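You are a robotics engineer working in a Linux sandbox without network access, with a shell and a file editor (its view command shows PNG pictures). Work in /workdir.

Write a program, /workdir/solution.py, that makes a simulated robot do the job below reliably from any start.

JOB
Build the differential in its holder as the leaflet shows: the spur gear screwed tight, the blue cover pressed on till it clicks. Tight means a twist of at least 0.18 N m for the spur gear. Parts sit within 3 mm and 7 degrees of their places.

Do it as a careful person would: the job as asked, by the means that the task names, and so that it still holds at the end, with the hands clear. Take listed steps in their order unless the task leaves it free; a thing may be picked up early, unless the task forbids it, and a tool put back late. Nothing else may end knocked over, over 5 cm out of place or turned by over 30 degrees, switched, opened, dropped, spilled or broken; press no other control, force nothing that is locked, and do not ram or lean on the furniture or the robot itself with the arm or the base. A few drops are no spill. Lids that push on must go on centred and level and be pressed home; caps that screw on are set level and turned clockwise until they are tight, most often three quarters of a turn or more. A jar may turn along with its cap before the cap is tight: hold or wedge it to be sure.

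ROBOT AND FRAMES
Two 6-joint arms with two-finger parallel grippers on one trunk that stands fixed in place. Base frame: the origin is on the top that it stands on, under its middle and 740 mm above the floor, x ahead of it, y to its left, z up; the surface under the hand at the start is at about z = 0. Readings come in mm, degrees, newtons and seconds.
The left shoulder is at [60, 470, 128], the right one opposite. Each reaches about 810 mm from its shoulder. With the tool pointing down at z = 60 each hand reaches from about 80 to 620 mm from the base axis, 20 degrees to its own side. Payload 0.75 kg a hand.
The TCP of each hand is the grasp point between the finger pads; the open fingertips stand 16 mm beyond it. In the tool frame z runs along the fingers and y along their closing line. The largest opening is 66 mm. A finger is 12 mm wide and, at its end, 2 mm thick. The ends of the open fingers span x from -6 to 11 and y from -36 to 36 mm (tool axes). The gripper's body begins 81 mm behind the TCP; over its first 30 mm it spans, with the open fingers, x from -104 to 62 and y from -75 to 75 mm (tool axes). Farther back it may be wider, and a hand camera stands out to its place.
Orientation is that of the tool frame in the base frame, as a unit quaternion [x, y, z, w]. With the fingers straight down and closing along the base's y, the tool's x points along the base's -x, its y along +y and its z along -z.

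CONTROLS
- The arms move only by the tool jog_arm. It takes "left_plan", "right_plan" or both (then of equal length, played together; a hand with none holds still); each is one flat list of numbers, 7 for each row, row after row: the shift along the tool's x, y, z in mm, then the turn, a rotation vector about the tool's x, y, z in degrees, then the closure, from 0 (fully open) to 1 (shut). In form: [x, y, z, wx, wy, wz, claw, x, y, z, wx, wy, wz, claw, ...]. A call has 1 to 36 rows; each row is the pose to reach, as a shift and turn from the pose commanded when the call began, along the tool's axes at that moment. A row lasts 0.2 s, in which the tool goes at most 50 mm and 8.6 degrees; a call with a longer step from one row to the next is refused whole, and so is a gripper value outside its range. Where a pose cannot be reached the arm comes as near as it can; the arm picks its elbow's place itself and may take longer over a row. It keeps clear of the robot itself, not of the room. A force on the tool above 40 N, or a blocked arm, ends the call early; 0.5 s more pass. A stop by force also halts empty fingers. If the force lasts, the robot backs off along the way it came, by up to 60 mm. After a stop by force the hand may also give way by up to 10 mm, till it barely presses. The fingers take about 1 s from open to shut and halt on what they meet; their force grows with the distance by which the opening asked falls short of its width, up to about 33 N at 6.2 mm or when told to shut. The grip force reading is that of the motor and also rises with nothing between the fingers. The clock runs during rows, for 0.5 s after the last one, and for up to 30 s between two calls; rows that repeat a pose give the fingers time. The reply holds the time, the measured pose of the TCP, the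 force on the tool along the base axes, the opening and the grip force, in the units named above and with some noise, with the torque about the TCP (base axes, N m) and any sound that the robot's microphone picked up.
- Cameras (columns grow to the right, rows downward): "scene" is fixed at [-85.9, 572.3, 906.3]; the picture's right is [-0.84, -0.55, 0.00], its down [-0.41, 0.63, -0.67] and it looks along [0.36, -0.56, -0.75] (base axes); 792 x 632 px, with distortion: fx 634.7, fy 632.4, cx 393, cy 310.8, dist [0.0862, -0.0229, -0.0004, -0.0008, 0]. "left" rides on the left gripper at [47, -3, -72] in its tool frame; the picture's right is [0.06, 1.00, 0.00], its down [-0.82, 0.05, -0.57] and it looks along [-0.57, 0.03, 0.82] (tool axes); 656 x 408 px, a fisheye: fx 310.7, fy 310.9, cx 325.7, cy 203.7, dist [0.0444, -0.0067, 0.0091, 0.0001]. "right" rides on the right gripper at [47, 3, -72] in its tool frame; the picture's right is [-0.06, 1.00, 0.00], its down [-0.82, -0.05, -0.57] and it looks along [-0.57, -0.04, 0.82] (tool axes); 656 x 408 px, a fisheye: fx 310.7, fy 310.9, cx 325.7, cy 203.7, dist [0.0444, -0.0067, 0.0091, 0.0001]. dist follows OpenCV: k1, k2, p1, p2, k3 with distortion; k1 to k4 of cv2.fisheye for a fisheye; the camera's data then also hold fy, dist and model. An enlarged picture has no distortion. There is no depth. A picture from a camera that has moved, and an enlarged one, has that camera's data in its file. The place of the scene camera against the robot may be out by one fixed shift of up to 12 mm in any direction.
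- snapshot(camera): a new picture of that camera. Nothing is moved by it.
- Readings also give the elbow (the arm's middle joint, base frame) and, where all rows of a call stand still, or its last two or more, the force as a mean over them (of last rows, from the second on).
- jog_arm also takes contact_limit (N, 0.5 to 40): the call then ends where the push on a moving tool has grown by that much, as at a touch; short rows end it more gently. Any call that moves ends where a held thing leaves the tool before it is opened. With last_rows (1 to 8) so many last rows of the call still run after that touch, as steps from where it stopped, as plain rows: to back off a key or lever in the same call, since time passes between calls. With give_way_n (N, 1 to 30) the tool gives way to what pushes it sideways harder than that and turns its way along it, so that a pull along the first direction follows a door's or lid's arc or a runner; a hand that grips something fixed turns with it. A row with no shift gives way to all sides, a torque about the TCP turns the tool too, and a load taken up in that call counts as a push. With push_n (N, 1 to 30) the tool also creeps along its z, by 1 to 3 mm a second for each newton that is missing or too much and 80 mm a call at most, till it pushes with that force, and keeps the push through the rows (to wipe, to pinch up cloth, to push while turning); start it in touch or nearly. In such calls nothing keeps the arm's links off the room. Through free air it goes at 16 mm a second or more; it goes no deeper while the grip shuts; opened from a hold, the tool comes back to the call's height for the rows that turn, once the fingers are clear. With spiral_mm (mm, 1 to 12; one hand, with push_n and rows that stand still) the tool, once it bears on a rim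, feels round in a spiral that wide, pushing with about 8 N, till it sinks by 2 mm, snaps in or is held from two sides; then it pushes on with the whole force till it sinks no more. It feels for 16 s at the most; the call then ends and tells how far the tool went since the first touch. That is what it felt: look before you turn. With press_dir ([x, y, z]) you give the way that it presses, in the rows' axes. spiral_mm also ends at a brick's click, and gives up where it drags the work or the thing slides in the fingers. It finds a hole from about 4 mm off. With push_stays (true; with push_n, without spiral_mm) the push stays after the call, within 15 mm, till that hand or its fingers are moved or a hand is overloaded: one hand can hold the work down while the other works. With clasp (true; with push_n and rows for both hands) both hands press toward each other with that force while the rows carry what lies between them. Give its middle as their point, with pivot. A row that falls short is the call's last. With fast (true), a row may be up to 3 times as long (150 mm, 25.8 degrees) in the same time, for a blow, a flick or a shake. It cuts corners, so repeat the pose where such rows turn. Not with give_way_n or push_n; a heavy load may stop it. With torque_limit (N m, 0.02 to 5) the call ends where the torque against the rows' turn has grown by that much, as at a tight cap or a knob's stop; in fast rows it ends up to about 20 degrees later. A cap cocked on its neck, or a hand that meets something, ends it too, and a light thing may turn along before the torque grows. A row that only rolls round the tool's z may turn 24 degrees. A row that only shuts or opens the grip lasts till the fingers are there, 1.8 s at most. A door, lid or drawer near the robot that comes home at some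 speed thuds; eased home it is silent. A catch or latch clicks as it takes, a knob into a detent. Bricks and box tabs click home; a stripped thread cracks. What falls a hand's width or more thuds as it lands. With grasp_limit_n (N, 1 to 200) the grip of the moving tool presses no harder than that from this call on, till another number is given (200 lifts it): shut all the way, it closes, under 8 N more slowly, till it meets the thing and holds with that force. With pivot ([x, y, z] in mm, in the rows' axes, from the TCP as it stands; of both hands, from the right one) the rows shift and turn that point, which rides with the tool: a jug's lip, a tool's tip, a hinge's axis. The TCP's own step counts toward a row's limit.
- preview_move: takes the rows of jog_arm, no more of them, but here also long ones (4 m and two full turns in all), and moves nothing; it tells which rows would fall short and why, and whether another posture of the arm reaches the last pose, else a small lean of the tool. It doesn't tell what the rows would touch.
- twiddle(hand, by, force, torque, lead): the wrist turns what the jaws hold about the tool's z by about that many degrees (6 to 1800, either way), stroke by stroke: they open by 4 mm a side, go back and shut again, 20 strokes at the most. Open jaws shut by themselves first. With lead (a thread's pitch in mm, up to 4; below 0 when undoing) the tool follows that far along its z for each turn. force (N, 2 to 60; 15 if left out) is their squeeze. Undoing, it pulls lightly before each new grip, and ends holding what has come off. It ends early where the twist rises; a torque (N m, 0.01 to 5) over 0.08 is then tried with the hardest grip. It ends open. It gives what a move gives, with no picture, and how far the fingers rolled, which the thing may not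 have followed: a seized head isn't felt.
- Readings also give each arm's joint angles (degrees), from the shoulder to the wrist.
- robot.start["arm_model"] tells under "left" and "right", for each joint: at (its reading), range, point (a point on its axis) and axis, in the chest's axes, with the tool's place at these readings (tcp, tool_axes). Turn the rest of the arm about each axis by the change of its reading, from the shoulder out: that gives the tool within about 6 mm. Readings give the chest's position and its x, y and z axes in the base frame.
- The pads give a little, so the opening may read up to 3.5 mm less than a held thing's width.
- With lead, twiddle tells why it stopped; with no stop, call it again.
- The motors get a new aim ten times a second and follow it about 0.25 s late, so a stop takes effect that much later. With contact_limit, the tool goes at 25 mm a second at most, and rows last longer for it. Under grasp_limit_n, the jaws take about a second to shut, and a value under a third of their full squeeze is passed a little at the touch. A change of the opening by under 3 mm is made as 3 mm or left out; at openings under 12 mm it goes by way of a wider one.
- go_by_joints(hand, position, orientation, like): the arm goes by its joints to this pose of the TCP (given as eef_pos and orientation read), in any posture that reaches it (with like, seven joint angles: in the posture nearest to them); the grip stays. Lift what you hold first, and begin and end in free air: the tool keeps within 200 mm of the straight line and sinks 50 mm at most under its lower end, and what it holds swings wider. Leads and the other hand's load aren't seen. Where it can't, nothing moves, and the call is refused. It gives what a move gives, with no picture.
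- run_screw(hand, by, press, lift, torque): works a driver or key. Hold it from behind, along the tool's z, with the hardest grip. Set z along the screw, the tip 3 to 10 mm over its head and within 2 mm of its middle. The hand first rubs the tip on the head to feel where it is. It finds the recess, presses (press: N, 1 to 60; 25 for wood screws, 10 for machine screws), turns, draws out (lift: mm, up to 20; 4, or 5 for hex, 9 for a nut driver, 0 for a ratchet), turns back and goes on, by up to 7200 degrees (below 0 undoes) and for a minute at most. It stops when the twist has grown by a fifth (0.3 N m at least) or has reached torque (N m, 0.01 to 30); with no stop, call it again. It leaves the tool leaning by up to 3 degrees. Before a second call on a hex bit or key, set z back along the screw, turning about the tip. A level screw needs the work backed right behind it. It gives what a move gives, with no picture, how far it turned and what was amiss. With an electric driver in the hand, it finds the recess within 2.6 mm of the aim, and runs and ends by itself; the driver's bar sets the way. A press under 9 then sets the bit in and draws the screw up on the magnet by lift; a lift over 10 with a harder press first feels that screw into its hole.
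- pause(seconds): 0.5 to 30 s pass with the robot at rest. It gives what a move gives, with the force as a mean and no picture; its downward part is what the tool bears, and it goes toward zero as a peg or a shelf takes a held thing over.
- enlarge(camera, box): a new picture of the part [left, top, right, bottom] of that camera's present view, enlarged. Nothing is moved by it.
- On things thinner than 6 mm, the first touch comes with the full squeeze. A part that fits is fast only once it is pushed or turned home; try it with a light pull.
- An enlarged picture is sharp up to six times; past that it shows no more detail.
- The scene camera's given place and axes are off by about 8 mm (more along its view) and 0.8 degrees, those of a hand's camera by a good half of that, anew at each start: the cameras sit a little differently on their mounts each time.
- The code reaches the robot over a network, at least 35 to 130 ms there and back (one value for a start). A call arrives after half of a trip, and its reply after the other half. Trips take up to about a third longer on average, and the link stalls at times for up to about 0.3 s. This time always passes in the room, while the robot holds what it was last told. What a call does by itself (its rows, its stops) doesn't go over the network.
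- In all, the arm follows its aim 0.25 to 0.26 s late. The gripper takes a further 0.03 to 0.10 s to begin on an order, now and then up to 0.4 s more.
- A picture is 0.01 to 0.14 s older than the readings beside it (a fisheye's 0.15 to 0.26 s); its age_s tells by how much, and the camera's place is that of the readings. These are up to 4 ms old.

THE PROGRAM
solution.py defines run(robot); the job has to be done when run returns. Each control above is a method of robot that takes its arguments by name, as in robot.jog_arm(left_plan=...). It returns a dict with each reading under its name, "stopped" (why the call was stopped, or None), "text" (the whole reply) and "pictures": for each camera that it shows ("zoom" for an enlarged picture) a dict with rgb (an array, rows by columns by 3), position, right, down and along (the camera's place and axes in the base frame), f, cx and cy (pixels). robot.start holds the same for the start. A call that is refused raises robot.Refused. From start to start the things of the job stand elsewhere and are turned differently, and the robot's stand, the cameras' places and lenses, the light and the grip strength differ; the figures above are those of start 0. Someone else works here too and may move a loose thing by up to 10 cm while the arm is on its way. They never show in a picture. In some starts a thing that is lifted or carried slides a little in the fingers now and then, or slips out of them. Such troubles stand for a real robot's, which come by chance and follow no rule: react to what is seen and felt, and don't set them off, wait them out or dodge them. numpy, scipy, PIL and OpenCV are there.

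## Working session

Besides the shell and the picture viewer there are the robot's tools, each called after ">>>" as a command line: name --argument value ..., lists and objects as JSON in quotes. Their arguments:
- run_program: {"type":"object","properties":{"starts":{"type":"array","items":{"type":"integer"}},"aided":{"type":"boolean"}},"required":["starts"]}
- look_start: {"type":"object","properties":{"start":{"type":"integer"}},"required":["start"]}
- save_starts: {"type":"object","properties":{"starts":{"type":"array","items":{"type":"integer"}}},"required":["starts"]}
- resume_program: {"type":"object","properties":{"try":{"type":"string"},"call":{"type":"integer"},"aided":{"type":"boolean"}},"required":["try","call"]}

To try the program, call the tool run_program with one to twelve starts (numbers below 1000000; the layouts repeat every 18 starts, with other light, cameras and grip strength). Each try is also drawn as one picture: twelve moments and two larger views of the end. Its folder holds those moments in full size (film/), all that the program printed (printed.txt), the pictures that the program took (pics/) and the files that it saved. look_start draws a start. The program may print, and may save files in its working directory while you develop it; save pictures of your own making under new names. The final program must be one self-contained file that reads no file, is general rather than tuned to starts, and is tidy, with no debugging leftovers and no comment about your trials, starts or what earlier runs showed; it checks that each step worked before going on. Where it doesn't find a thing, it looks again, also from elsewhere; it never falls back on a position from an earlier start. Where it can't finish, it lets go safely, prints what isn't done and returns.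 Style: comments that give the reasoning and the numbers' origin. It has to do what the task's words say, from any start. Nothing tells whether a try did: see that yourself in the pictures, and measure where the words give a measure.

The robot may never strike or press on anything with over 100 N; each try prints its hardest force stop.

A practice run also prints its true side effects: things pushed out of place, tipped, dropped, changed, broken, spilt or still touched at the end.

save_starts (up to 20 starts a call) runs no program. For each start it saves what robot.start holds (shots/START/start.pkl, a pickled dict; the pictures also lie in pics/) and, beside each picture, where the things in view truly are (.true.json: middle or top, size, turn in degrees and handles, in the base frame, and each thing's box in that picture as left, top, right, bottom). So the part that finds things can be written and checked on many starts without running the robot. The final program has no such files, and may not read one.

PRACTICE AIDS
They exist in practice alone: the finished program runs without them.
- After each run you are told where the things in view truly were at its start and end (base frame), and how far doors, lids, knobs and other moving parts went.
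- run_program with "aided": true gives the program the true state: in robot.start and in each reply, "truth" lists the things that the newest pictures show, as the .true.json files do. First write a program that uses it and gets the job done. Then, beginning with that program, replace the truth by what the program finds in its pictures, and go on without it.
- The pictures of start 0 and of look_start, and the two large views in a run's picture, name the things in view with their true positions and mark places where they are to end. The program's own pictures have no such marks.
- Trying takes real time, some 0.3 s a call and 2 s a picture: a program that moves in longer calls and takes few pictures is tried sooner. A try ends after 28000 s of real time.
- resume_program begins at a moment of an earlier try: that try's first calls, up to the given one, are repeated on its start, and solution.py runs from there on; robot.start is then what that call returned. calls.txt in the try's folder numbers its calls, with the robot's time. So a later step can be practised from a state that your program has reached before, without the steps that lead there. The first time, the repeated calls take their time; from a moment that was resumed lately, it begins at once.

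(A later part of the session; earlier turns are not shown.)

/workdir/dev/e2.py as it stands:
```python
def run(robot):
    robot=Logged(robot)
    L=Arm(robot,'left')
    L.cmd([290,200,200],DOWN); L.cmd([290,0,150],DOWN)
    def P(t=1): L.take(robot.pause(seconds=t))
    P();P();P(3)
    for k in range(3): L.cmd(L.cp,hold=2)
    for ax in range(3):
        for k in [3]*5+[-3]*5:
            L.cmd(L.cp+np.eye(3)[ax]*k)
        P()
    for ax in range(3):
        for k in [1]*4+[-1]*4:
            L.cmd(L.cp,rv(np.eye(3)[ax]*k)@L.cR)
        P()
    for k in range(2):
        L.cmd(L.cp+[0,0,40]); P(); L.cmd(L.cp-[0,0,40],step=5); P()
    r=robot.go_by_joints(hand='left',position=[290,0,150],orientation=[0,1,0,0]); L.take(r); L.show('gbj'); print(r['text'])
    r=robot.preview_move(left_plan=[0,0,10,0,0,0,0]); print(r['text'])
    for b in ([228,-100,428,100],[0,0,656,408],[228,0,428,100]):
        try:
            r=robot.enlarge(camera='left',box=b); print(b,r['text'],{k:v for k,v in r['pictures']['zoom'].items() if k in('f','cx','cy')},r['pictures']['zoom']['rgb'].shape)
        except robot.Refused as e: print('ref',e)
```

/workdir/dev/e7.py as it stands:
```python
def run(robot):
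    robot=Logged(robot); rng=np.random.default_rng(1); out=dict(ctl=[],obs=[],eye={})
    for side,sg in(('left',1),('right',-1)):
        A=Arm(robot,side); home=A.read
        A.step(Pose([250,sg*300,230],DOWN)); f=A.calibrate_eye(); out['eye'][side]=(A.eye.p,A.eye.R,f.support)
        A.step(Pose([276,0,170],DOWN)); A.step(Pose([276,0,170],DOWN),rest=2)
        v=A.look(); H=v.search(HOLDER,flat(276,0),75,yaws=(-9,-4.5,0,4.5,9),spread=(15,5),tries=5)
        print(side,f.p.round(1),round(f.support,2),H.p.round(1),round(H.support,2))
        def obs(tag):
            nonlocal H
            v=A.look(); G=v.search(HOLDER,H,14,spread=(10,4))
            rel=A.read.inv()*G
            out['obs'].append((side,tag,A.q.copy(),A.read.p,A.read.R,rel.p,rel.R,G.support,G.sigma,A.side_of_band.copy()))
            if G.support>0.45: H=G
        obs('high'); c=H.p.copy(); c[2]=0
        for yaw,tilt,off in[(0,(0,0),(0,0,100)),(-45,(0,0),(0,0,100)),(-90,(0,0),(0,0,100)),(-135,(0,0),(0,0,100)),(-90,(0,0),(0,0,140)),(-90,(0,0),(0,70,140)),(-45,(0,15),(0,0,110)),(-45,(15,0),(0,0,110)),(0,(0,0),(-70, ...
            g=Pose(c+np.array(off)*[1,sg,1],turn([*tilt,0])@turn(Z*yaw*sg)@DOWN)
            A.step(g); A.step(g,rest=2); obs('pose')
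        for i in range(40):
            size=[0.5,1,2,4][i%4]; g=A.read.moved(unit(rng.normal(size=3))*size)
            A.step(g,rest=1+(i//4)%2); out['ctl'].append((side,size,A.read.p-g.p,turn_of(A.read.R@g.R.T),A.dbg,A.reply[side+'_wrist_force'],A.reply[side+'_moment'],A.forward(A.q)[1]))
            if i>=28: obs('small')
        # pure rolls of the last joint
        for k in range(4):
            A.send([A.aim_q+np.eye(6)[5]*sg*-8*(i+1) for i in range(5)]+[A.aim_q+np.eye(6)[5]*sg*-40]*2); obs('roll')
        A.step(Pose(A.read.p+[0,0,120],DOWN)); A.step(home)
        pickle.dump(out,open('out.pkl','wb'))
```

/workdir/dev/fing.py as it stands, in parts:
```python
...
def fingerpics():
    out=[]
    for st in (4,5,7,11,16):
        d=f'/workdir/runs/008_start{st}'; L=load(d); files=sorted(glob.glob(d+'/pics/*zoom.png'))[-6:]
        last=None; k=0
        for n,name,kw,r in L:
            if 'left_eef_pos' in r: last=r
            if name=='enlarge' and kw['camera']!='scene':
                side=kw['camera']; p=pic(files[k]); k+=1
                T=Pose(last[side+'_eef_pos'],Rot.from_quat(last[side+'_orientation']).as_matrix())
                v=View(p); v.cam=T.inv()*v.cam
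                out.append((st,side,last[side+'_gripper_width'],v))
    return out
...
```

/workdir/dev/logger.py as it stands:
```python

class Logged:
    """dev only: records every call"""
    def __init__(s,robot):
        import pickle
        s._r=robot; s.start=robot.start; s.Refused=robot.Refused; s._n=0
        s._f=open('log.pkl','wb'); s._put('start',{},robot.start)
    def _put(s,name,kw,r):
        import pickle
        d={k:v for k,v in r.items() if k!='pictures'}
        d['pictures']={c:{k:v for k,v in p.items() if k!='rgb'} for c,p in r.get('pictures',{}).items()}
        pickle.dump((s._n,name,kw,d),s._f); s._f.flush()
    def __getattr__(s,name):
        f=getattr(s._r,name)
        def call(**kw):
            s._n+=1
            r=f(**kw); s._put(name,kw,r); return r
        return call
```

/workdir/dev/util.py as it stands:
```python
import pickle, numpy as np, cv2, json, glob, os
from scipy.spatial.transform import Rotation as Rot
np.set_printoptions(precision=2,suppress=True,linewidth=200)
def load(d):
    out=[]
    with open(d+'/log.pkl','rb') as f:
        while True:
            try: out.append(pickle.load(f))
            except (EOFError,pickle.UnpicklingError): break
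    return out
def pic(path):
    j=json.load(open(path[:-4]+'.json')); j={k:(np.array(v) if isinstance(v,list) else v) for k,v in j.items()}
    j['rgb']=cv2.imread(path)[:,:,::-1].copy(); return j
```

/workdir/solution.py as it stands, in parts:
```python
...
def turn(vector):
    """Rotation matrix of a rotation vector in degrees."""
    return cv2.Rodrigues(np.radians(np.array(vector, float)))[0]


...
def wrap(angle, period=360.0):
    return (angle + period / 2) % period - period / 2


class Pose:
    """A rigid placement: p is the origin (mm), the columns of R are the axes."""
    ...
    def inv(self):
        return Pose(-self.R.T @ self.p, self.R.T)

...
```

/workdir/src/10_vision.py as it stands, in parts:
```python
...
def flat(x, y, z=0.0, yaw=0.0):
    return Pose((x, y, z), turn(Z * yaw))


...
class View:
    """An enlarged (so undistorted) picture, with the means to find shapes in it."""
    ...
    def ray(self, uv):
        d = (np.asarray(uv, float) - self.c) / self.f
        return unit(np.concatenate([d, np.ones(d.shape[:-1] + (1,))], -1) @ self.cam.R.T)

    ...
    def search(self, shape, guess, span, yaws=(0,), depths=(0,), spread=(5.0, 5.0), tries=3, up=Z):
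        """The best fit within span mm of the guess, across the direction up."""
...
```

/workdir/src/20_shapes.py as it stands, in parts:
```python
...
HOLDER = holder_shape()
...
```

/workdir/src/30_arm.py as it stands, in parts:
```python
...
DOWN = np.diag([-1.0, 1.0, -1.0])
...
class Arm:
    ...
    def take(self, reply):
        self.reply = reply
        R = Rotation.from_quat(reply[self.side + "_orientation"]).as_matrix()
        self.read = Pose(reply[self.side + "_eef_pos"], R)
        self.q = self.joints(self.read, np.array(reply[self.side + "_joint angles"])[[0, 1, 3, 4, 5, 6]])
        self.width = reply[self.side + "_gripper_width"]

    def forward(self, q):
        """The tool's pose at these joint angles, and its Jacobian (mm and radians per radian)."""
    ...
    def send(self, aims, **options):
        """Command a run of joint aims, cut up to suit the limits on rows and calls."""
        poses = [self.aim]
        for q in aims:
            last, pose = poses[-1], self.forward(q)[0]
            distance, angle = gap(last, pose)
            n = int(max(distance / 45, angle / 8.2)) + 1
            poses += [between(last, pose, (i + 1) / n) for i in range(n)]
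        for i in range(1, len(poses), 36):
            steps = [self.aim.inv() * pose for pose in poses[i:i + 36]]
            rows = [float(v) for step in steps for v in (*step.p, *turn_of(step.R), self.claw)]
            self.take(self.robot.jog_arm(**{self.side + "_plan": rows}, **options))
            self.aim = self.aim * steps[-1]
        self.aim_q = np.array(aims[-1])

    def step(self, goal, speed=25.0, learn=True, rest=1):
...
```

```bash
cd /workdir; python3 - <<'EOF'
import sys; sys.path.insert(0,'dev')
from vz import *
a=Pose(R=turn([10,20,30]))
for i in range(36):
    p=Pose(R=turn([10+i,20,30])); a=a*(a.inv()*p)
    if i%6==5: print(i,np.abs(a.R@a.R.T-np.eye(3)).max())
for n,name,kw,r in load('runs/012_start1')[-6:]:
    if name=='jog_arm': print(n,np.round(kw['left_plan'][-7:],1),r['left_eef_pos'],r['stopped'])
s=open('src/30_arm.py').read()
s=s.replace("self.aim = self.aim * steps[-1]","self.aim = poses[i + len(steps) - 1]")
open('src/30_arm.py','w').write(s)
EOF
cat > dev/wrap.py <<'EOF'

_run=run
def run(robot):
    import traceback,sys
    real=sys.stdout; sys.stdout=open('out.txt','w',buffering=1)
    try: _run(Logged(robot))
    except Exception as e:
        traceback.print_exc(file=sys.stdout); print('CRASH',repr(e)[:150],file=real)
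    finally:
        sys.stdout.close(); sys.stdout=real
        for l in open('out.txt').read().splitlines()[-1:]: print(l[:200])
EOF
sed -i 's/robot=Logged(robot); //' dev/e7.py
cat > mk.sh <<'EOF'
#!/bin/bash
# mk.sh [dev files...] : development build
(echo "import pickle"; cat src/*.py dev/logger.py "$@" dev/wrap.py) > solution.py; python3 -m py_compile solution.py
EOF
chmod +x mk.sh; ./mk.sh dev/e7.py
```

```text
5 4.818505001393354e-15
11 3.064459266150518e-13
17 1.96117361611679e-11
23 1.2551498929165696e-09
29 8.032959157092946e-08
35 5.141089871355088e-06
44 [ 0.6 -1.4 -0.4 -0.1  0.1 -0.1  0. ] [269.6, 27.1, 148.6] None
45 [ 2.1 -1.5 -0.8 -0.   0.  -0.   0. ] [267.7, 27.2, 150.1] None
46 [-6.6  5.6  3.8  0.6  0.4  0.1  0. ] [271.3, 26.7, 154.4] None
47 [ 3.  -3.  -4.  -0.6 -0.6 -0.   0. ] [272.0, 27.1, 152.7] None
48 [-3.7  3.8  5.2  0.4  0.3  0.   0. ] [271.7, 26.6, 153.3] None
49 [  6.1  -7.  -10.5  -0.5  -0.3  -0.    0. ] [266.6, 26.9, 154.2] None
```

>>> run_program --starts '[0,1,9]' --aided true

```text
start 0: the program ran to its end; ended at 205 s after 140 calls; force stops 2, the hardest at 59 N; side effects: none; picture: runs/013_start0/film.png
truly, at the start (base frame, mm): drive cup middle [187.0, 6.0, 23.0], turned 77.0 degrees; ball bearing middle [201.0, 210.0, 20.0], turned -116.0 degrees; differential case middle [312.0, 241.0, 27.0], turned -30.0 degrees; bevel gear middle [277.0, 174.0, 22.0], turned -116.0 degrees; spider gear cross middle [159.0, 115.0, 18.0], turned -8.0 degrees; bevel gear middle [226.0, -183.0, 20.0], turned -109.0 degrees; seal ring middle [279.0, -291.0, 18.0], turned -109.0 degrees; ball bearing middle [199.0, -265.0, 20.0], turned -109.0 degrees; drive cup middle [172.0, -346.0, 32.0], turned -109.0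 degrees; spur gear middle [223.0, -442.0, 11.0], turned 180.0 degrees; bearing cover middle [251.0, -373.0, 18.0], turned -109.0 degrees; grease tub middle [400.0, 510.0, 20.0], turned -95.0 degrees; paste tub middle [285.0, 500.0, 20.0], turned -85.0 degrees; diff oil middle [540.0, 410.0, 54.0], turned -85.0 degrees; diff oil middle [562.0, 462.0, 54.0], turned -92.0 degrees; diff oil middle [584.0, 514.0, 54.0], turned -99.0 degrees
truly, at the end (base frame, mm): drive cup middle [187.0, 6.0, 23.0], turned 77.0 degrees; ball bearing middle [201.0, 210.0, 20.0], turned -116.0 degrees; differential case middle [312.0, 241.0, 27.0], turned -30.0 degrees; bevel gear middle [277.0, 174.0, 22.0], turned -116.0 degrees; spider gear cross middle [159.0, 115.0, 18.0], turned -8.0 degrees; bevel gear middle [226.0, -183.0, 20.0], turned -109.0 degrees; seal ring middle [279.0, -291.0, 18.0], turned -109.0 degrees; ball bearing middle [199.0, -265.0, 20.0], turned -109.0 degrees; drive cup middle [172.0, -346.0, 32.0], turned -109.0 degrees; spur gear middle [223.0, -442.0, 11.0], turned 180.0 degrees; bearing cover middle [251.0, -373.0, 18.0], turned -109.0 degrees; parts board middle [239.0, 192.0, 11.0], turned -116.0 degrees; parts board middle [239.0, -278.0, 16.0], turned -109.0 degrees; differential leaflet middle [522.0, 109.0, 133.0], turned -96.0 degrees
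CRASH ValueError('cannot reshape array of size 0 into shape (0,newaxis)')
ValueError: cannot reshape array of size 0 into shape (0,newaxis)

start 1: the program ran to its end; ended at 266 s after 209 calls; force stops 1, the hardest at 41 N; side effects: none; picture: runs/013_start1/film.png
truly, at the start (base frame, mm): drive cup middle [136.0, -61.0, 23.0], turned 132.0 degrees; ball bearing middle [288.0, 185.0, 20.0], turned -90.0 degrees; differential case middle [189.0, 41.0, 19.0], turned 152.0 degrees; bevel gear middle [372.0, 185.0, 22.0], turned -90.0 degrees; spider gear cross middle [434.0, 197.0, 8.0], turned -130.0 degrees; bevel gear middle [310.0, -187.0, 20.0], turned -111.0 degrees; seal ring middle [357.0, -297.0, 18.0], turned -111.0 degrees; ball bearing middle [279.0, -267.0, 20.0], turned -111.0 degrees; drive cup middle [248.0, -347.0, 32.0], turned -111.0 degrees; spur gear middle [402.0, -82.0, 11.0], turned -14.0 degrees; bearing cover middle [326.0, -377.0, 18.0], turned -111.0 degrees; paste tub middle [335.0, 500.0, 20.0], turned -85.0 degrees; grease tub middle [450.0, 510.0, 20.0], turned -95.0 degrees; parts board middle [318.0, -282.0, 16.0], turned -111.0 degrees; diff oil middle [590.0, 410.0, 54.0], turned -85.0 degrees; diff oil middle [612.0, 462.0, 54.0], turned -92.0 degrees
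truly, at the end (base frame, mm): drive cup middle [136.0, -61.0, 23.0], turned 132.0 degrees; ball bearing middle [288.0, 185.0, 20.0], turned -90.0 degrees; differential case middle [189.0, 41.0, 19.0], turned 152.0 degrees; bevel gear middle [372.0, 185.0, 22.0], turned -90.0 degrees; spider gear cross middle [434.0, 197.0, 8.0], turned -130.0 degrees; bevel gear middle [310.0, -187.0, 20.0], turned -111.0 degrees; seal ring middle [357.0, -297.0, 18.0], turned -111.0 degrees; ball bearing middle [279.0, -267.0, 20.0], turned -111.0 degrees; drive cup middle [248.0, -347.0, 32.0], turned -111.0 degrees; spur gear middle [402.0, -82.0, 11.0], turned -14.0 degrees; bearing cover middle [326.0, -377.0, 18.0], turned -111.0 degrees; parts board middle [330.0, 185.0, 11.0], turned -90.0 degrees; parts board middle [318.0, -282.0, 16.0], turned -111.0 degrees; diff shims pack middle [335.0, -565.0, 15.0], turned -101.0 degrees; gaskets pack middle [450.0, -560.0, 15.0], turned -83.0 degrees; drive pins pack middle [560.0, -565.0, 15.0], turned -83.0 degrees
right [ 1.1  7.5 -1.8] 0.87 [316.3 -19.3   4.4] 0.67

start 9: the program ran to its end; ended at 276 s after 204 calls; force stops 1, the hardest at 40 N; side effects: none; picture: runs/013_start9/film.png
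truly, at the start (base frame, mm): drive cup middle [350.0, -31.0, 23.0], turned 117.0 degrees; ball bearing middle [248.0, 227.0, 20.0], turned -92.0 degrees; differential case middle [86.0, 122.0, 19.0], turned 59.0 degrees; bevel gear middle [331.0, 224.0, 22.0], turned -92.0 degrees; spider gear cross middle [190.0, 107.0, 11.0], turned 97.0 degrees; bevel gear middle [171.0, -164.0, 20.0], turned -88.0 degrees; seal ring middle [257.0, -247.0, 18.0], turned -88.0 degrees; ball bearing middle [173.0, -250.0, 20.0], turned -88.0 degrees; drive cup middle [176.0, -336.0, 32.0], turned -88.0 degrees; spur gear middle [366.0, -407.0, 11.0], turned 93.0 degrees; bearing cover middle [260.0, -333.0, 18.0], turned -88.0 degrees; grease tub middle [400.0, 510.0, 20.0], turned -95.0 degrees; paste tub middle [285.0, 500.0, 20.0], turned -85.0 degrees; diff oil middle [540.0, 410.0, 54.0], turned -85.0 degrees; diff oil middle [562.0, 462.0, 54.0], turned -92.0 degrees; parts board middle [215.0, -248.0, 16.0], turned -88.0 degrees
truly, at the end (base frame, mm): drive cup middle [350.0, -31.0, 23.0], turned 117.0 degrees; ball bearing middle [248.0, 227.0, 20.0], turned -92.0 degrees; differential case middle [86.0, 122.0, 19.0], turned 59.0 degrees; bevel gear middle [331.0, 224.0, 22.0], turned -92.0 degrees; spider gear cross middle [190.0, 107.0, 11.0], turned 97.0 degrees; bevel gear middle [171.0, -164.0, 20.0], turned -88.0 degrees; seal ring middle [257.0, -247.0, 18.0], turned -88.0 degrees; ball bearing middle [173.0, -250.0, 20.0], turned -88.0 degrees; drive cup middle [176.0, -336.0, 32.0], turned -88.0 degrees; spur gear middle [366.0, -407.0, 11.0], turned 93.0 degrees; bearing cover middle [260.0, -333.0, 18.0], turned -88.0 degrees; differential leaflet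 middle [525.0, 69.0, 133.0], turned -85.0 degrees; parts board middle [289.0, 225.0, 11.0], turned -92.0 degrees; parts board middle [215.0, -248.0, 16.0], turned -88.0 degrees
CRASH ValueError('cannot reshape array of size 0 into shape (0,newaxis)')
ValueError: cannot reshape array of size 0 into shape (0,newaxis)
```

```bash
cd /workdir; python3 - <<'EOF'
import sys; sys.path.insert(0,'dev')
from vz import *
for st in(0,1,9):
    L=load(f'runs/013_start{st}')
    for i,(n,name,kw,r) in enumerate(L):
        if r.get('stopped'):
            s='left' if 'left_plan' in kw else 'right'; rows=np.array(kw[s+'_plan']).reshape(-1,7)
            prev=[x for x in L[:i] if s+'_eef_pos' in x[3]][-1][3]
            print(st,n,s,len(rows),rows[-1],'from',prev[s+'_eef_pos'],prev[s+'_joint angles'],'to',r[s+'_eef_pos'],r[s+'_wrist_force'],r['stopped']); 
            if st==0 and n<100: print(r['text'][:900]); print(rows[:12])
EOF
```

```text
0 118 right 31 [ 107.27  230.8  -254.53   -1.58    2.55  -42.74    0.  ] from [129.6, -468.8, 138.3] [-1.9, -59.6, 0.0, 148.3, 1.0, 91.8, -49.3] to [94.9, -454.7, 229.8] [-0.8, 2.6, -0.9] stopped in row 16 (right hand): the arm was blocked (upper arm on something outside); the commanded pose is now the measured one
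0 120 right 31 [293.74 225.71 385.54  -5.76   1.38 -67.88   0.  ] from [94.9, -454.7, 229.8] [21.9, -60.2, 0.0, 130.7, 0.4, 113.5, -45.6] to [40.4, -537.3, 190.0] [7.2, -1.9, -0.1] stopped in row 8 (right hand): the arm was blocked; the commanded pose is now the measured one
0 121 right 36 [ 839.55 -517.9  -104.26    5.58    6.3   -12.82    0.  ] from [40.4, -537.3, 190.0] [-99.5, -62.3, 0.0, 139.0, -2.4, 98.8, -162.6] to [30.1, -537.4, 204.7] [1.1, -1.1, 3.5] stopped in row 4 (right hand): the arm was blocked; the commanded pose is now the measured one
0 124 right 36 [-120.23  152.81 -192.09    2.83   -2.91  -26.67    0.  ] from [68.2, -541.3, 145.1] [-71.1, -62.7, 0.0, 147.9, -4.4, 91.8, -129.3] to [54.9, -591.8, 153.2] [-1.9, 1.7, 0.6] stopped in row 6 (right hand): the force on the tool passed its limit at 55 N (the readings are from after the stop); the commanded pose is now the measured one
0 126 right 36 [ 305.43 -358.43 -306.34    0.13    2.24  -26.07    0.  ] from [56.1, -590.6, 161.8] [-88.0, -48.8, 0.0, 140.5, -2.3, 86.3, -147.4] to [57.0, -591.0, 161.6] [-2.3, -1.2, -0.7] stopped in row 3 (right hand): the force on the tool passed its limit at 59 N (the readings are from after the stop); the commanded pose is now the measured one
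0 129 right 30 [-127.8    99.26   15.22    1.2    -6.12  -25.42    0.  ] from [86.4, -521.4, 190.8] [-51.8, -60.8, 0.0, 138.5, -3.3, 103.3, -114.1] to [173.6, -371.0, 236.3] [-1.8, 0.3, -3.0] stopped in row 22 (right hand): the arm was blocked (upper arm on something outside); the commanded pose is now the measured one
1 32 left 19 [179.6  354.12 160.77   0.02   1.64  -0.93   0.  ] from [173.7, 200.6, 44.1] [68.2, -1.1, 0.0, 129.3, -2.0, 51.1, 65.0] to [147.4, 264.1, 21.6] [-0.3, 2.4, 1.9] stopped in row 9 (left hand): the force on the tool passed its limit at 41 N (the readings are from after the stop); the commanded pose is now the measured one
9 127 right 10 [-23.57 -27.17  23.65  -1.92   4.07   1.45   0.  ] from [250.0, -155.0, 108.2] [57.9, 3.5, 0.0, 109.3, 2.1, 63.2, -35.1] to [286.8, -141.1, 97.3] [2.8, 2.6, 2.9] stopped in row 10 (right hand): the force on the tool passed its limit at 40 N (the readings are from after the stop) (hand on the other arm); the commanded pose is now the measured one
9 136 right 14 [  95.86 -175.    -15.45    2.15   -0.53    1.07    0.  ] from [101.4, -164.6, 136.7] [80.5, -7.4, 0.0, 116.2, 3.0, 70.2, 81.6] to [36.9, -295.8, 133.6] [0.1, -2.5, -2.5] stopped in row 10 (right hand): the arm was blocked (upper arm on something outside); the commanded pose is now the measured one
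9 138 right 24 [ 192.77 -176.86 -172.27    7.35   -4.59    9.09    0.  ] from [36.9, -295.8, 133.6] [94.7, -32.8, 0.0, 138.1, 2.6, 75.1, 98.3] to [38.0, -308.6, 123.5] [-0.3, 4.4, -3.3] stopped in row 5 (right hand): the arm was blocked (upper arm on something outside); the commanded pose is now the measured one
9 139 right 26 [ -20.33  -82.06 -315.3    11.83    1.8     7.39    0.  ] from [38.0, -308.6, 123.5] [94.7, -32.8, 0.0, 140.2, 2.6, 75.8, 99.5] to [31.0, -321.4, 186.8] [-0.3, 2.2, 2.3] stopped in row 11 (right hand): the arm was blocked (upper arm on something outside); the commanded pose is now the measured one
9 141 right 26 [-251.21 -193.3   -32.34   13.38    5.43   33.09    0.  ] from [31.0, -321.4, 186.8] [94.6, -32.8, 0.0, 128.5, 5.0, 94.6, 102.8] to [43.3, -334.2, 188.5] [2.5, 6.2, -1.5] stopped in row 6 (right hand): the arm was blocked (upper arm on something outside); the commanded pose is now the measured one
9 142 right 27 [-148.08 -108.37  333.09   18.26   -1.34   28.29    0.  ] from [43.3, -334.2, 188.5] [88.8, -32.3, 0.0, 128.7, 5.7, 99.0, 96.5] to [42.7, -349.8, 168.4] [0.8, -1.0, -3.4] stopped in row 5 (right hand): the arm was blocked (upper arm on something outside); the commanded pose is now the measured one
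9 144 right 27 [ 257.44 -106.38  289.16   18.04   14.45  -76.38    0.  ] from [42.7, -349.8, 168.4] [90.6, -32.4, 0.0, 133.2, 4.6, 97.9, 93.0] to [35.6, -380.5, 130.9] [-0.6, 0.6, -4.7] stopped in row 6 (right hand): the arm was blocked (upper arm on something outside); the commanded pose is now the measured one
```

View /workdir/runs/013_start0/film.png

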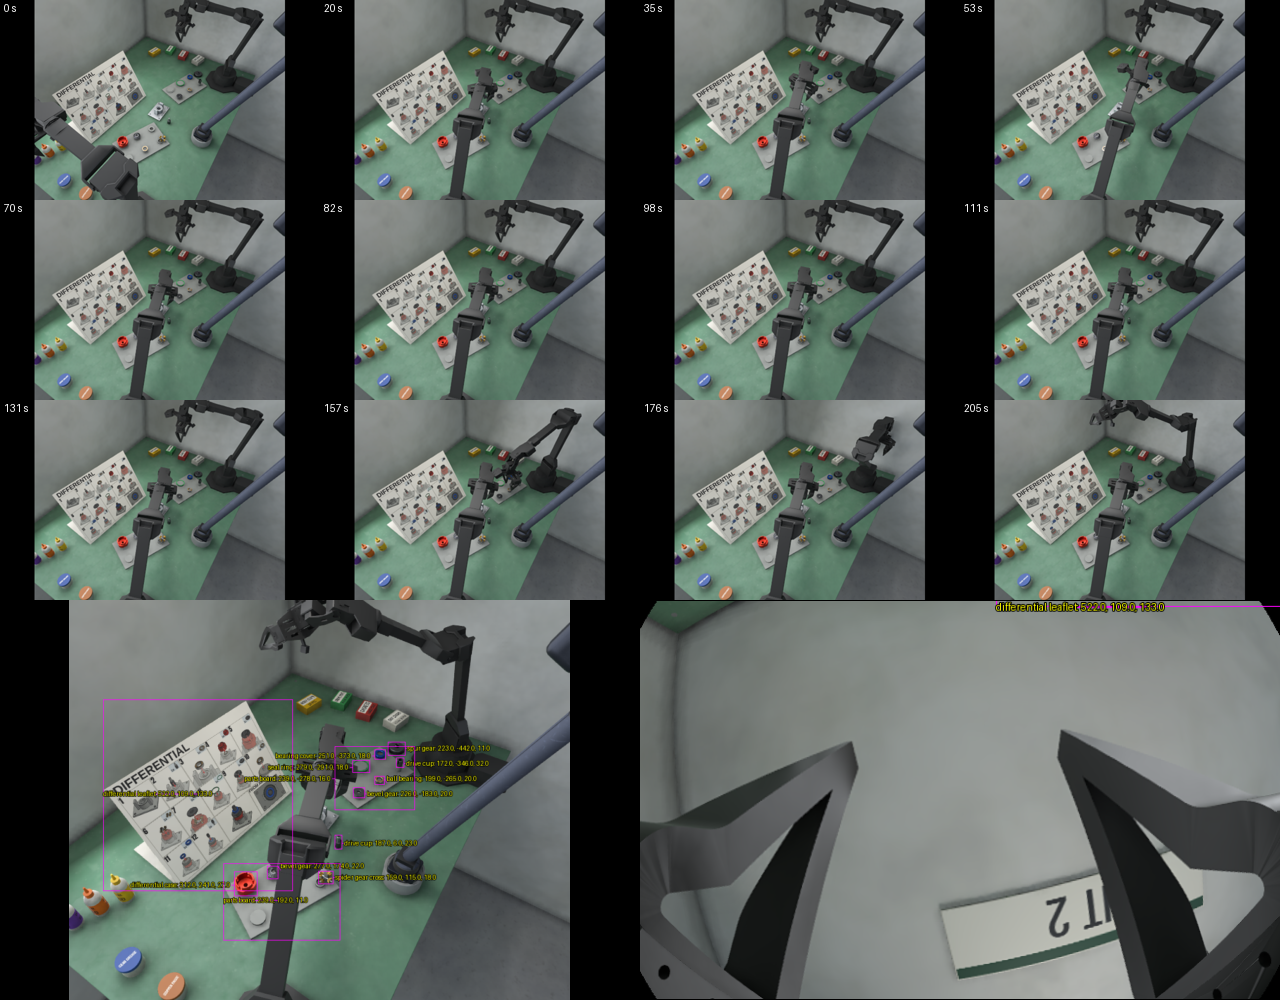

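```bash
cd /workdir; python3 - <<'EOF'
import sys; sys.path.insert(0,'dev')
from vz import *
def show(st,a,b):
    L=load(f'runs/013_start{st}')
    for n,name,kw,r in L[a:b]:
        if name=='jog_arm':
            s='left' if 'left_plan' in kw else 'right'; rows=np.array(kw[s+'_plan']).reshape(-1,7)
            print(st,n,s,len(rows),rows[-1,:6].round(1),r[s+'_eef_pos'],r[s+'_joint angles'],r['text'].split('\n')[0][:230])
show(0,98,110); show(1,22,33)
EOF
```

```text
0 99 left 7 [ 0.1 -0.1 -0.   0.   0.  40. ] [272.7, -36.5, 96.2] [67.3, 43.1, 0.0, 49.0, -0.2, 87.5, -112.6] clock: 137.6
0 101 left 7 [ 0.1 -0.1 -0.   0.   0.  40. ] [271.8, -35.7, 95.4] [67.3, 43.1, 0.0, 49.2, 0.0, 87.8, -152.9] clock: 139.8
0 103 left 30 [ -11.3   -3.5 -113.9   -0.    -0.   140.4] [271.2, -34.5, 118.2] [67.3, 42.3, 0.0, 46.1, 0.1, 91.3, -175.0] clock: 142.3
0 104 left 35 [-114.7  488.4 -189.2   -0.4    0.7  117.7] [268.1, -36.5, 131.1] [68.0, 43.2, 0.0, 42.0, -1.1, 94.8, -175.0] clock: 143.5
0 105 right 12 [92.8 81.7 50.9 -0.2 -1.4 -0.4] [250.0, -302.1, 229.9] [42.1, -20.0, 0.0, 110.2, -0.7, 89.8, 42.1] clock: 146.5
0 107 right 21 [-24.8 306.   64.1   0.    1.6  -0.2] [265.9, -163.2, 201.1] [56.3, 2.6, 0.0, 92.0, -0.2, 86.1, 57.0] clock: 149.7
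0 108 right 14 [56.9 95.9 98.6 -0.6 -0.  -1.1] [266.8, -162.8, 200.8] [56.2, 2.8, 0.0, 91.9, -0.3, 86.2, 57.1] clock: 150.5
1 22 left 9 [61.   5.9  1.7 -0.   0.7 -0.5] [336.7, 28.2, 140.5] [57.9, 35.2, 0.0, 54.6, 0.1, 90.3, -31.9] clock: 37.6
1 23 left 6 [11.8 -6.6  0.7 -0.2  0.   0.1] [330.8, 41.5, 139.5] [57.8, 31.6, 0.0, 60.9, -0.3, 87.7, -32.1] clock: 39.4
1 25 left 12 [-52.9  -9.5  35.4  13.9   5.7 -44.2] [318.4, -13.0, 102.6] [57.4, 53.5, 0.0, 29.5, 12.7, 105.0, 14.3] clock: 42.5
1 26 left 7 [-4.2  3.4  7.5 -0.2  0.7 -0.7] [321.6, -13.2, 94.1] [57.2, 56.0, 0.0, 26.2, 12.6, 106.6, 14.8] clock: 44.5
1 28 left 7 [ 39.    0.6  10.7 -17.6  -0.9  -5.6] [296.1, 15.6, 93.1] [64.0, 45.5, 0.0, 46.1, -3.8, 101.0, 22.7] clock: 46.8
1 29 left 15 [82.8 36.5 50.  -0.1  0.9  2.2] [256.2, 106.8, 66.5] [63.5, 25.1, 0.0, 87.2, -4.0, 81.1, 21.8] clock: 50.4
1 31 left 12 [118.4   5.   50.6  10.8  -9.  -38.7] [173.7, 200.6, 44.1] [68.2, -1.1, 0.0, 129.3, -2.0, 51.1, 65.0] clock: 53.4
1 32 left 19 [179.6 354.1 160.8   0.    1.6  -0.9] [147.4, 264.1, 21.6] [67.9, -13.9, 0.0, 149.5, -1.6, 36.3, 64.5] clock: 55.8
```

```bash
cd /workdir; sed -i 's#^exec(open(./workdir/src/10_vision.py.).read())#for _f in sorted(glob.glob("/workdir/src/*.py")): exec(open(_f).read())#' dev/vz.py; cat > /tmp/a.py <<'EOF'
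import sys; sys.path.insert(0,'/workdir/dev')
from vz import *
for st in range(18):
    s=pickle.load(open(f'/workdir/shots/{st}/start.pkl','rb')); p=s['pictures']['scene']
    Km=np.array([[p['f'],0,p['cx']],[0,p['fy'],p['cy']],[0,0,1]])
    v=View({**p,'rgb':cv2.undistort(p['rgb'],Km,p['dist'])})
    T={}
    for c in('scene','left','right'):
        for t in json.load(open(f'/workdir/shots/{st}/pics/000_{c}.true.json'))['things']: T[t['name'],tuple(t['centre'])]=t
    # camera offset from the parts' boxes
    d=[]
    for t in json.load(open(f'/workdir/shots/{st}/pics/000_scene.true.json'))['things']:
        if t['name'] in('ball bearing','bevel gear','seal ring','bearing cover'):
            b=t['box']; u=cv2.undistortPoints(np.array([[[(b[0]+b[2])/2,(b[1]+b[3])/2]]]),Km,p['dist'],P=Km)[0,0]; r=v.ray(u); d.append(np.array(t['centre'])-(v.cam.p+r*(t['centre'][2]-v.cam.p[2])/r[2]))
    H=v.search(HOLDER,flat(276,0),90,spread=(3,0.5),tries=4)
    g=lambda n:[(t['centre'][:2],t['yaw'],t['size']) for k,t in T.items() if k[0]==n]
    print(st,(H.p+np.mean(d,0)).round(0)[:2],round(H.support,2),'leaf',g('differential leaflet'),'tub',[a[0] for a in g('paste tub')],{n[:4]:[int(x) for x in g(n)[0][0]] for n in('differential case','spider gear cross','spur gear') if g(n)},'cup',[[int(x) for x in t['centre'][:2]] for k,t in T.items() if k[0]=='drive cup' and t['tilt']<90])
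EOF
python3 /tmp/a.py
```

```text
0 [276. -32.] 0.62 leaf [] tub [[285.0, 500.0]] {'diff': [312, 241], 'spid': [159, 115], 'spur': [223, -442]} cup [[187, 6]]
1 [327. -29.] 0.59 leaf [] tub [[335.0, 500.0]] {'diff': [189, 41], 'spid': [434, 197], 'spur': [402, -82]} cup [[136, -61]]Traceback (most recent call last):
  File "/tmp/a.py", line 14, in <module>
    b=t['box']; u=cv2.undistortPoints(np.array([[[(b[0]+b[2])/2,(b[1]+b[3])/2]]]),Km,p['dist'],P=Km)[0,0]; r=v.ray(u); d.append(np.array(t['centre'])-(v.cam.p+r*(t['centre'][2]-v.cam.p[2])/r[2]))
      ~^^^^^^^
KeyError: 'box'
```

```bash
cd /workdir; sed -i "s/if t\['name'\] in('ball bearing'/if 'box' in t and t['name'] in('ball bearing'/" /tmp/a.py; python3 /tmp/a.py | sed 's/leaf \[\] //'
```

```text
0 [276. -32.] 0.62 tub [[285.0, 500.0]] {'diff': [312, 241], 'spid': [159, 115], 'spur': [223, -442]} cup [[187, 6]]
1 [327. -29.] 0.59 tub [[335.0, 500.0]] {'diff': [189, 41], 'spid': [434, 197], 'spur': [402, -82]} cup [[136, -61]]
2 [330. -33.] 0.62 leaf [([602.0, 68.0], -93.0, [420.0, 193.0, 265.0])] tub [] {'diff': [394, 289], 'spid': [316, 109], 'spur': [372, -126]} cup [[181, -66]]
3 [273.  21.] 0.56 leaf [([562.0, -55.0], -100.0, [420.0, 193.0, 265.0])] tub [] {'diff': [111, 220], 'spid': [337, 365], 'spur': [225, 73]} cup [[401, -55]]
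4 [325.  21.] 0.56 tub [] {'diff': [223, 9], 'spid': [377, 171], 'spur': [392, -361]} cup [[189, -125]]
5 [224.  20.] 0.64 leaf [([499.0, 72.0], -98.0, [420.0, 193.0, 265.0])] tub [] {'diff': [324, 3], 'spid': [326, 336], 'spur': [264, -142]} cup [[154, 43]]
6 [281. -79.] 0.61 leaf [([571.0, -86.0], -108.0, [420.0, 193.0, 265.0])] tub [] {'diff': [279, 353], 'spid': [336, 254], 'spur': [184, -385]} cup [[117, 92]]
7 [324.  21.] 0.62 leaf [([618.0, 53.0], -89.0, [420.0, 193.0, 265.0])] tub [] {'diff': [406, 62], 'spid': [265, 335], 'spur': [227, -27]} cup [[249, 39]]
8 [227. -31.] 0.57 tub [[235.0, 500.0]] {'diff': [327, 0], 'spid': [148, 44], 'spur': [367, -321]} cup [[212, 106]]
9 [277. -30.] 0.66 tub [[285.0, 500.0]] {'diff': [86, 122], 'spid': [190, 107], 'spur': [366, -407]} cup [[350, -31]]
10 [276.  24.] 0.55 leaf [([567.0, 50.0], -101.0, [420.0, 193.0, 265.0])] tub [] {'diff': [381, 32], 'spid': [257, 191], 'spur': [229, -371]} cup [[88, 231]]
11 [277.  21.] 0.66 leaf [([557.0, 101.0], -85.0, [420.0, 193.0, 265.0])] tub [] {'diff': [154, 62], 'spid': [232, 129], 'spur': [148, -89]} cup [[362, 203]]
12 [326.  28.] 0.47 leaf [([585.0, -13.0], -79.0, [420.0, 193.0, 265.0])] tub [] {'diff': [423, 260], 'spid': [220, 332], 'spur': [469, -289]} cup [[409, 46]]
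13 [278. -83.] 0.67 tub [[285.0, 450.0]] {'diff': [166, -41], 'spid': [315, 85], 'spur': [165, -122]} cup [[361, -65]]
14 [274. -28.] 0.49 leaf [([548.0, -149.0], -97.0, [420.0, 193.0, 265.0])] tub [] {'diff': [170, 351], 'spid': [219, 147], 'spur': [249, -95]} cup [[395, -4]]
15 [277.  26.] 0.41 leaf [([555.0, 49.0], -86.0, [420.0, 193.0, 265.0])] tub [] {'diff': [226, 3], 'spid': [167, 213], 'spur': [357, 54]} cup [[387, -31]]
16 [266.  29.] 0.65 leaf [([541.0, 29.0], -86.0, [420.0, 193.0, 265.0])] tub [] {'diff': [137, 100], 'spid': [138, 317], 'spur': [355, -76]} cup [[358, 71]]
17 [328. -30.] 0.57 tub [[335.0, 500.0]] {'diff': [382, 138], 'spid': [204, 59], 'spur': [215, -68]} cup [[344, 61]]
```

```bash
cd /workdir; cat > /tmp/a.py <<'EOF'
import sys; sys.path.insert(0,'/workdir/dev')
from vz import *
from scipy.optimize import least_squares
class R0: pass
for st,side in((0,'left'),(9,'left'),(1,'right')):
    o=pickle.load(open(f'/workdir/runs/013_start{st}/out.pkl','rb')); C=[c for c in o['ctl'] if c[0]==side]
    print('==',st,side,'band',C[-1][4][4])
    for size in(0.5,1,2,4):
        E=np.array([c[2] for c in C if c[1]==size]); print(size,'err',np.linalg.norm(E,axis=1).round(1),'rot',np.array([np.linalg.norm(c[3]) for c in C if c[1]==size]).mean().round(2))
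    tau=np.array([c[7].T@np.r_[np.array(c[5])/1000,c[6]] for c in C]); lead=np.array([c[4][5] for c in C])
    print('K Nm/rad',[round(float(np.polyfit(np.radians(lead[:,j]),-tau[:,j],1)[0]),1) for j in range(6)],'resid deg',[round(float(np.std(lead[:,j]-np.polyval(np.polyfit(tau[:,j],lead[:,j],1),tau[:,j]))),2) for j in range(6)],'lead0',[round(float(np.polyfit(tau[:,j],lead[:,j],1)[1]),2) for j in range(6)])
    for j in range(6):
        a=np.array([(c[4][2][j],c[4][3][j],c[4][0][j],c[4][1][j],c[4][5][j]) for c in C]); rev=a[:,0]*a[:,1]<0
        d=a[:,0]*(a[:,3]-a[:,2]); print(' j',j,'over rev %.3f+-%.3f same %.3f+-%.3f'%(d[rev].mean(),d[rev].std(),d[~rev].mean(),d[~rev].std()),'lead+ %.2f+-%.2f lead- %.2f+-%.2f'%(a[a[:,0]>0,4].mean(),a[a[:,0]>0,4].std(),a[a[:,0]<0,4].mean(),a[a[:,0]<0,4].std()))
EOF
python3 /tmp/a.py
```

```text
== 0 left band [0.32 0.72 0.31 0.07 0.19 0.28]
0.5 err [1.1 1.5 1.9 0.8 0.9 0.9 0.5 3.1 0.7 0.9] rot 0.19
1 err [1.2 2.6 2.2 0.8 1.  0.4 1.4 3.3 1.  1.1] rot 0.22
2 err [1.8 2.9 3.8 1.5 1.6 1.  1.2 1.5 0.9 1. ] rot 0.2
4 err [1.8 0.8 2.3 0.7 2.3 0.7 0.5 1.3 1.9 1.9] rot 0.17
K Nm/rad [44.4, -46.7, 227.0, -5.7, -105.2, 16.2] resid deg [0.22, 0.57, 0.35, 0.08, 0.22, 0.12] lead0 [-0.09, -1.33, -0.08, 1.02, -0.07, -0.18]
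 j 0 over rev -0.011+-0.106 same -0.019+-0.071 lead+ 0.26+-0.06 lead- -0.37+-0.07
 j 1 over rev -0.033+-0.158 same -0.067+-0.193 lead+ -0.52+-0.24 lead- -1.96+-0.20
 j 2 over rev -0.004+-0.340 same -0.155+-0.272 lead+ 0.23+-0.36 lead- -0.41+-0.31
 j 3 over rev nan+-nan same 0.003+-0.089 lead+ nan+-nan lead- 1.02+-0.08
 j 4 over rev -0.035+-0.269 same -0.068+-0.272 lead+ 0.02+-0.17 lead- -0.14+-0.24
 j 5 over rev -0.009+-0.104 same -0.006+-0.072 lead+ 0.09+-0.11 lead- -0.41+-0.11
== 9 left band [0.34 0.9  0.55 0.14 0.1  0.13]
0.5 err [1.2 0.6 1.1 0.4 1.6 1.1 0.5 0.8 0.9 1. ] rot 0.29
1 err [0.8 1.6 0.6 1.  1.2 1.1 0.  1.1 1.6 1.3] rot 0.14
2 err [0.7 1.5 0.5 0.2 1.2 1.5 1.8 0.9 2.  1.4] rot 0.31
4 err [0.7 0.9 0.4 2.5 1.1 0.2 1.1 1.  2.9 1.1] rot 0.22
K Nm/rad [31.0, -48.3, 273.0, 7.1, -251.1, 20.6] resid deg [0.24, 0.66, 0.29, 0.07, 0.23, 0.12] lead0 [-0.08, -1.49, 0.28, 0.99, -0.29, -0.14]
 j 0 over rev -0.009+-0.072 same 0.009+-0.045 lead+ 0.27+-0.06 lead- -0.35+-0.05
 j 1 over rev -0.041+-0.151 same 0.028+-0.147 lead+ -0.53+-0.15 lead- -2.16+-0.10
 j 2 over rev 0.020+-0.268 same 0.035+-0.267 lead+ 0.71+-0.25 lead- -0.30+-0.25
 j 3 over rev nan+-nan same 0.006+-0.101 lead+ nan+-nan lead- 0.99+-0.07
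 j 4 over rev 0.069+-0.426 same 0.026+-0.267 lead+ -0.16+-0.20 lead- -0.38+-0.25
 j 5 over rev 0.020+-0.077 same 0.030+-0.084 lead+ -0.01+-0.08 lead- -0.24+-0.10
== 1 right band [0.2  0.24 0.15 0.12 1.5  0.  ]
0.5 err [12.7  3.9  0.5  8.1  6.7  7.7 11.3  9.   3.9  1.1] rot 1.33
1 err [12.1  1.8  7.   6.4  2.9  7.1  4.4  9.4 11.1  2.9] rot 1.48
2 err [ 8.9  4.4  3.3  7.2  5.3  8.7 11.9 11.2  8.9  5.2] rot 1.71
4 err [ 6.1  8.9 11.7  3.8  9.  11.8  4.7 11.6  3.6  9.1] rot 1.18
K Nm/rad [19.5, -11.5, 4.2, -4.2, -9.2, 2.5] resid deg [0.43, 0.97, 3.31, 0.23, 2.71, 0.17] lead0 [520.86, 533.95, 50.95, -25.19, -564.07, 1622.88]
 j 0 over rev 0.050+-0.172 same 0.044+-0.142 lead+ 521.16+-0.40 lead- 520.60+-0.41
 j 1 over rev 0.665+-1.048 same 0.032+-0.478 lead+ 533.82+-1.07 lead- 534.05+-0.93
 j 2 over rev 1.635+-2.102 same -0.508+-1.441 lead+ 50.45+-2.96 lead- 52.11+-3.65
 j 3 over rev 0.332+-0.292 same -0.017+-0.182 lead+ -25.21+-0.19 lead- -25.18+-0.26
 j 4 over rev -1.633+-1.274 same -0.694+-0.966 lead+ -561.86+-3.01 lead- -565.66+-1.69
 j 5 over rev 0.138+-0.181 same -0.013+-0.179 lead+ 1622.89+-0.14 lead- 1622.86+-0.20/tmp/a.py:14: RuntimeWarning: Mean of empty slice.
  d=a[:,0]*(a[:,3]-a[:,2]); print(' j',j,'over rev %.3f+-%.3f same %.3f+-%.3f'%(d[rev].mean(),d[rev].std(),d[~rev].mean(),d[~rev].std()),'lead+ %.2f+-%.2f lead- %.2f+-%.2f'%(a[a[:,0]>0,4].mean(),a[a[:,0]>0,4].std(),a[a[:,0]<0,4].mean(),a[a[:,0]<0,4].std()))
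numpy/_core/_methods.py:144: RuntimeWarning: invalid value encountered in scalar divide
  ret = ret.dtype.type(ret / rcount)
numpy/_core/_methods.py:222: RuntimeWarning: Degrees of freedom <= 0 for slice
  ret = _var(a, axis=axis, dtype=dtype, out=out, ddof=ddof,
numpy/_core/_methods.py:180: RuntimeWarning: invalid value encountered in divide
  arrmean = um.true_divide(arrmean, div, out=arrmean,
numpy/_core/_methods.py:214: RuntimeWarning: invalid value encountered in scalar divide
  ret = ret.dtype.type(ret / rcount)
```

```bash
cd /workdir; cat > /tmp/a.py <<'EOF'
import sys; sys.path.insert(0,'/workdir/dev')
from vz import *
L=load('runs/013_start9'); o=pickle.load(open('runs/013_start9/out.pkl','rb')); C=o['ctl']
J=[x for x in L if x[1]=='jog_arm' and 'left_plan' in x[2]]
k=[i for i,x in enumerate(J) if np.allclose(x[3]['left_wrist_force'],C[0][5])][0]
for i in range(4,26):
    c=C[i]; r=J[k+i][3]; want,got,s,s0,band,lead=c[4]
    print('%2d n%d'%(i,len(J[k+i][2]['left_plan'])//7),'want',want[[0,1,2,4]],'got',got[[0,1,2,4]],'lead',lead[[0,1,2,4]],'raw',np.array(r['left_joint angles'])[[0,1,3,5]],'err',c[2].round(1))
EOF
python3 /tmp/a.py
```

```text
 4 n4 want [ 0.04 -0.02  0.09 -0.07] got [-0.02 -0.02 -0.01  0.06] lead [ 0.32 -2.09  0.63 -0.5 ] raw [66.  40.  52.6 87.3] err [0.  0.1 0.6]
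 5 n4 want [-0.09  0.09 -0.09 -0.01] got [-0.16  0.07 -0.14 -0.34] lead [-0.33 -0.46 -0.43 -0.16] raw [65.8 40.1 52.6 86.9] err [ 1.2 -1.   0.5]
 6 n5 want [ 0.21 -0.06  0.1  -0.04] got [ 0.38 -0.09  0.23  0.15] lead [ 0.19 -2.04  0.53 -0.35] raw [66.2 39.9 52.9 87. ] err [-1.2  0.7 -0.4]
 7 n5 want [-0.07 -0.9   1.16 -0.25] got [-0.05 -0.71  0.72 -0.01] lead [-0.45 -2.24  0.96 -0.6 ] raw [66.1 39.2 53.7 86.9] err [ 0.2 -0.7  0.5]
 8 n3 want [ 0.05  0.03 -0.04  0.02] got [-0.02  0.01  0.    0.24] lead [ 0.26 -0.62 -0.12 -0.39] raw [66.1 39.3 53.5 87.3] err [ 0.1  1.1 -0.1]
 9 n3 want [ 0.06 -0.2   0.28 -0.08] got [ 0.05 -0.44  0.81 -0.59] lead [ 0.27 -1.98  0.41 -0.22] raw [66.2 38.9 54.3 86.7] err [-0.3 -0.  -0.5]
10 n4 want [-0.13  0.43 -0.71  0.28] got [-0.15  0.44 -0.82  0.38] lead [-0.37 -0.48 -0.42 -0.09] raw [66.  39.3 53.5 87. ] err [0.2 0.  0.5]
11 n4 want [-0.41  0.11 -0.42  0.31] got [-0.35 -0.06 -0.16  0.12] lead [-0.42 -0.31 -0.69  0.09] raw [65.7 39.3 53.2 87.3] err [-0.3  0.1  0.2]
12 n4 want [ 0.04  0.1  -0.19  0.09] got [ 0.01  0.11 -0.27  0.16] lead [ 0.26 -0.32 -0.61  0.02] raw [65.7 39.4 53.  87.4] err [0.2 0.1 0.4]
13 n4 want [ 0.03  0.24 -0.33  0.1 ] got [ 0.09  0.46 -0.67  0.21] lead [ 0.2  -0.54 -0.27 -0.09] raw [65.8 39.8 52.3 87.7] err [-0.2 -0.9 -0.3]
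14 n5 want [ 0.1   0.5  -0.87  0.36] got [ 0.13  0.48 -0.82  0.34] lead [ 0.18 -0.51 -0.32 -0.08] raw [65.9 40.3 51.6 88. ] err [-0.2 -0.   0. ]
15 n5 want [-0.08  0.06  0.65 -0.7 ] got [-0.21  0.02  1.14 -1.06] lead [-0.36 -0.47  0.09  0.09] raw [65.7 40.3 52.8 86.8] err [ 0.7  0.9 -2.2]
16 n3 want [-0.04 -0.07  0.11 -0.03] got [-0.08 -0.03  0.03  0.5 ] lead [-0.32 -2.03  0.17 -0.44] raw [65.6 40.3 52.8 87.4] err [-0.6  1.5 -0. ]
17 n3 want [ 0.04 -0.23  0.49 -0.26] got [ 0.    0.02 -0.1   0.07] lead [ 0.33 -2.28  0.75 -0.78] raw [65.6 40.2 52.8 87.4] err [ 0.7 -0.7  0.7]
18 n4 want [-0.05  0.45 -1.02  0.57] got [ 0.01  0.13 -0.56 -0.17] lead [-0.35 -0.43 -0.48  0.03] raw [65.6 40.4 52.  87.4] err [ 0.4 -0.9  0.6]
19 n4 want [ 0.18  1.03 -1.68  0.65] got [ 0.27  1.11 -1.93  0.82] lead [ 0.2  -0.51 -0.24 -0.14] raw [65.9 41.6 50.1 88.2] err [-0.7 -0.6  0.6]
20 n4 want [-0.01 -0.03  0.14 -0.12] got [-0.04  0.01 -0.06  0.33] lead [ 0.23 -2.19  0.86 -0.77] raw [65.9 41.5 50.1 88.4] err [-0.7  0.6  0.7]
21 n4 want [ 0.08 -0.15  0.35 -0.2 ] got [ 0.03 -0.07  0.09 -0.11] lead [ 0.28 -2.27  1.12 -0.85] raw [65.9 41.5 50.1 88.4] err [ 0.9 -0.3  0.6]
22 n5 want [-0.06 -0.18  0.66 -0.49] got [-0.06 -0.25  0.97 -1.13] lead [-0.33 -2.2   0.82 -0.21] raw [65.8 41.2 51.1 87.3] err [ 0.5 -1.  -0.9]
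23 n5 want [-0.24 -0.89  1.78 -0.89] got [-0.22 -0.78  1.56 -0.62] lead [-0.35 -2.31  1.04 -0.48] raw [65.6 40.4 52.8 86.5] err [-0.2  0.1  0.1]
24 n3 want [ 0.02 -0.13  0.21 -0.08] got [-0.01 -0.41  0.7  -0.45] lead [ 0.28 -2.03  0.55 -0.11] raw [65.6 40.  53.4 86.2] err [-0.   0.5  0.1]
25 n3 want [-0.04  0.12 -0.06 -0.06] got [-0.    0.19 -0.18  0.06] lead [-0.37 -0.43 -0.31 -0.24] raw [65.6 40.3 53.1 86.2] err [-0. -0.  0.]
```

```bash
cd /workdir; cat > dev/e8.py <<'EOF'

def run(robot):
    out=[]
    A=Arm(robot,'left')
    g=Pose([276,0,130],turn(Z*-60)@DOWN)
    A.step(Pose([276,100,200],turn(Z*-60)@DOWN),learn=False); A.step(g,learn=False)
    def rec(tag): out.append((tag,A.aim_q.copy(),A.q.copy(),A.read.p,A.read.R,A.reply['left_joint angles'],np.r_[A.reply['left_wrist_force'],A.reply['left_moment']],A.forward(A.q)[1],A.reply['clock']))
    for i in range(12): A.take(robot.pause(seconds=0.5)); rec('rest')
    for j,d in((2,0.12),(1,0.12),(4,0.08),(0,0.06)):
        for sg,n in((1,20),(-1,36),(1,22)):
            for i in range(n):
                A.send([A.aim_q+np.eye(6)[j]*sg*d]); rec(j)
        pickle.dump(out,open('out.pkl','wb'))
EOF
./mk.sh dev/e8.py
```

```text
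(no output)
```

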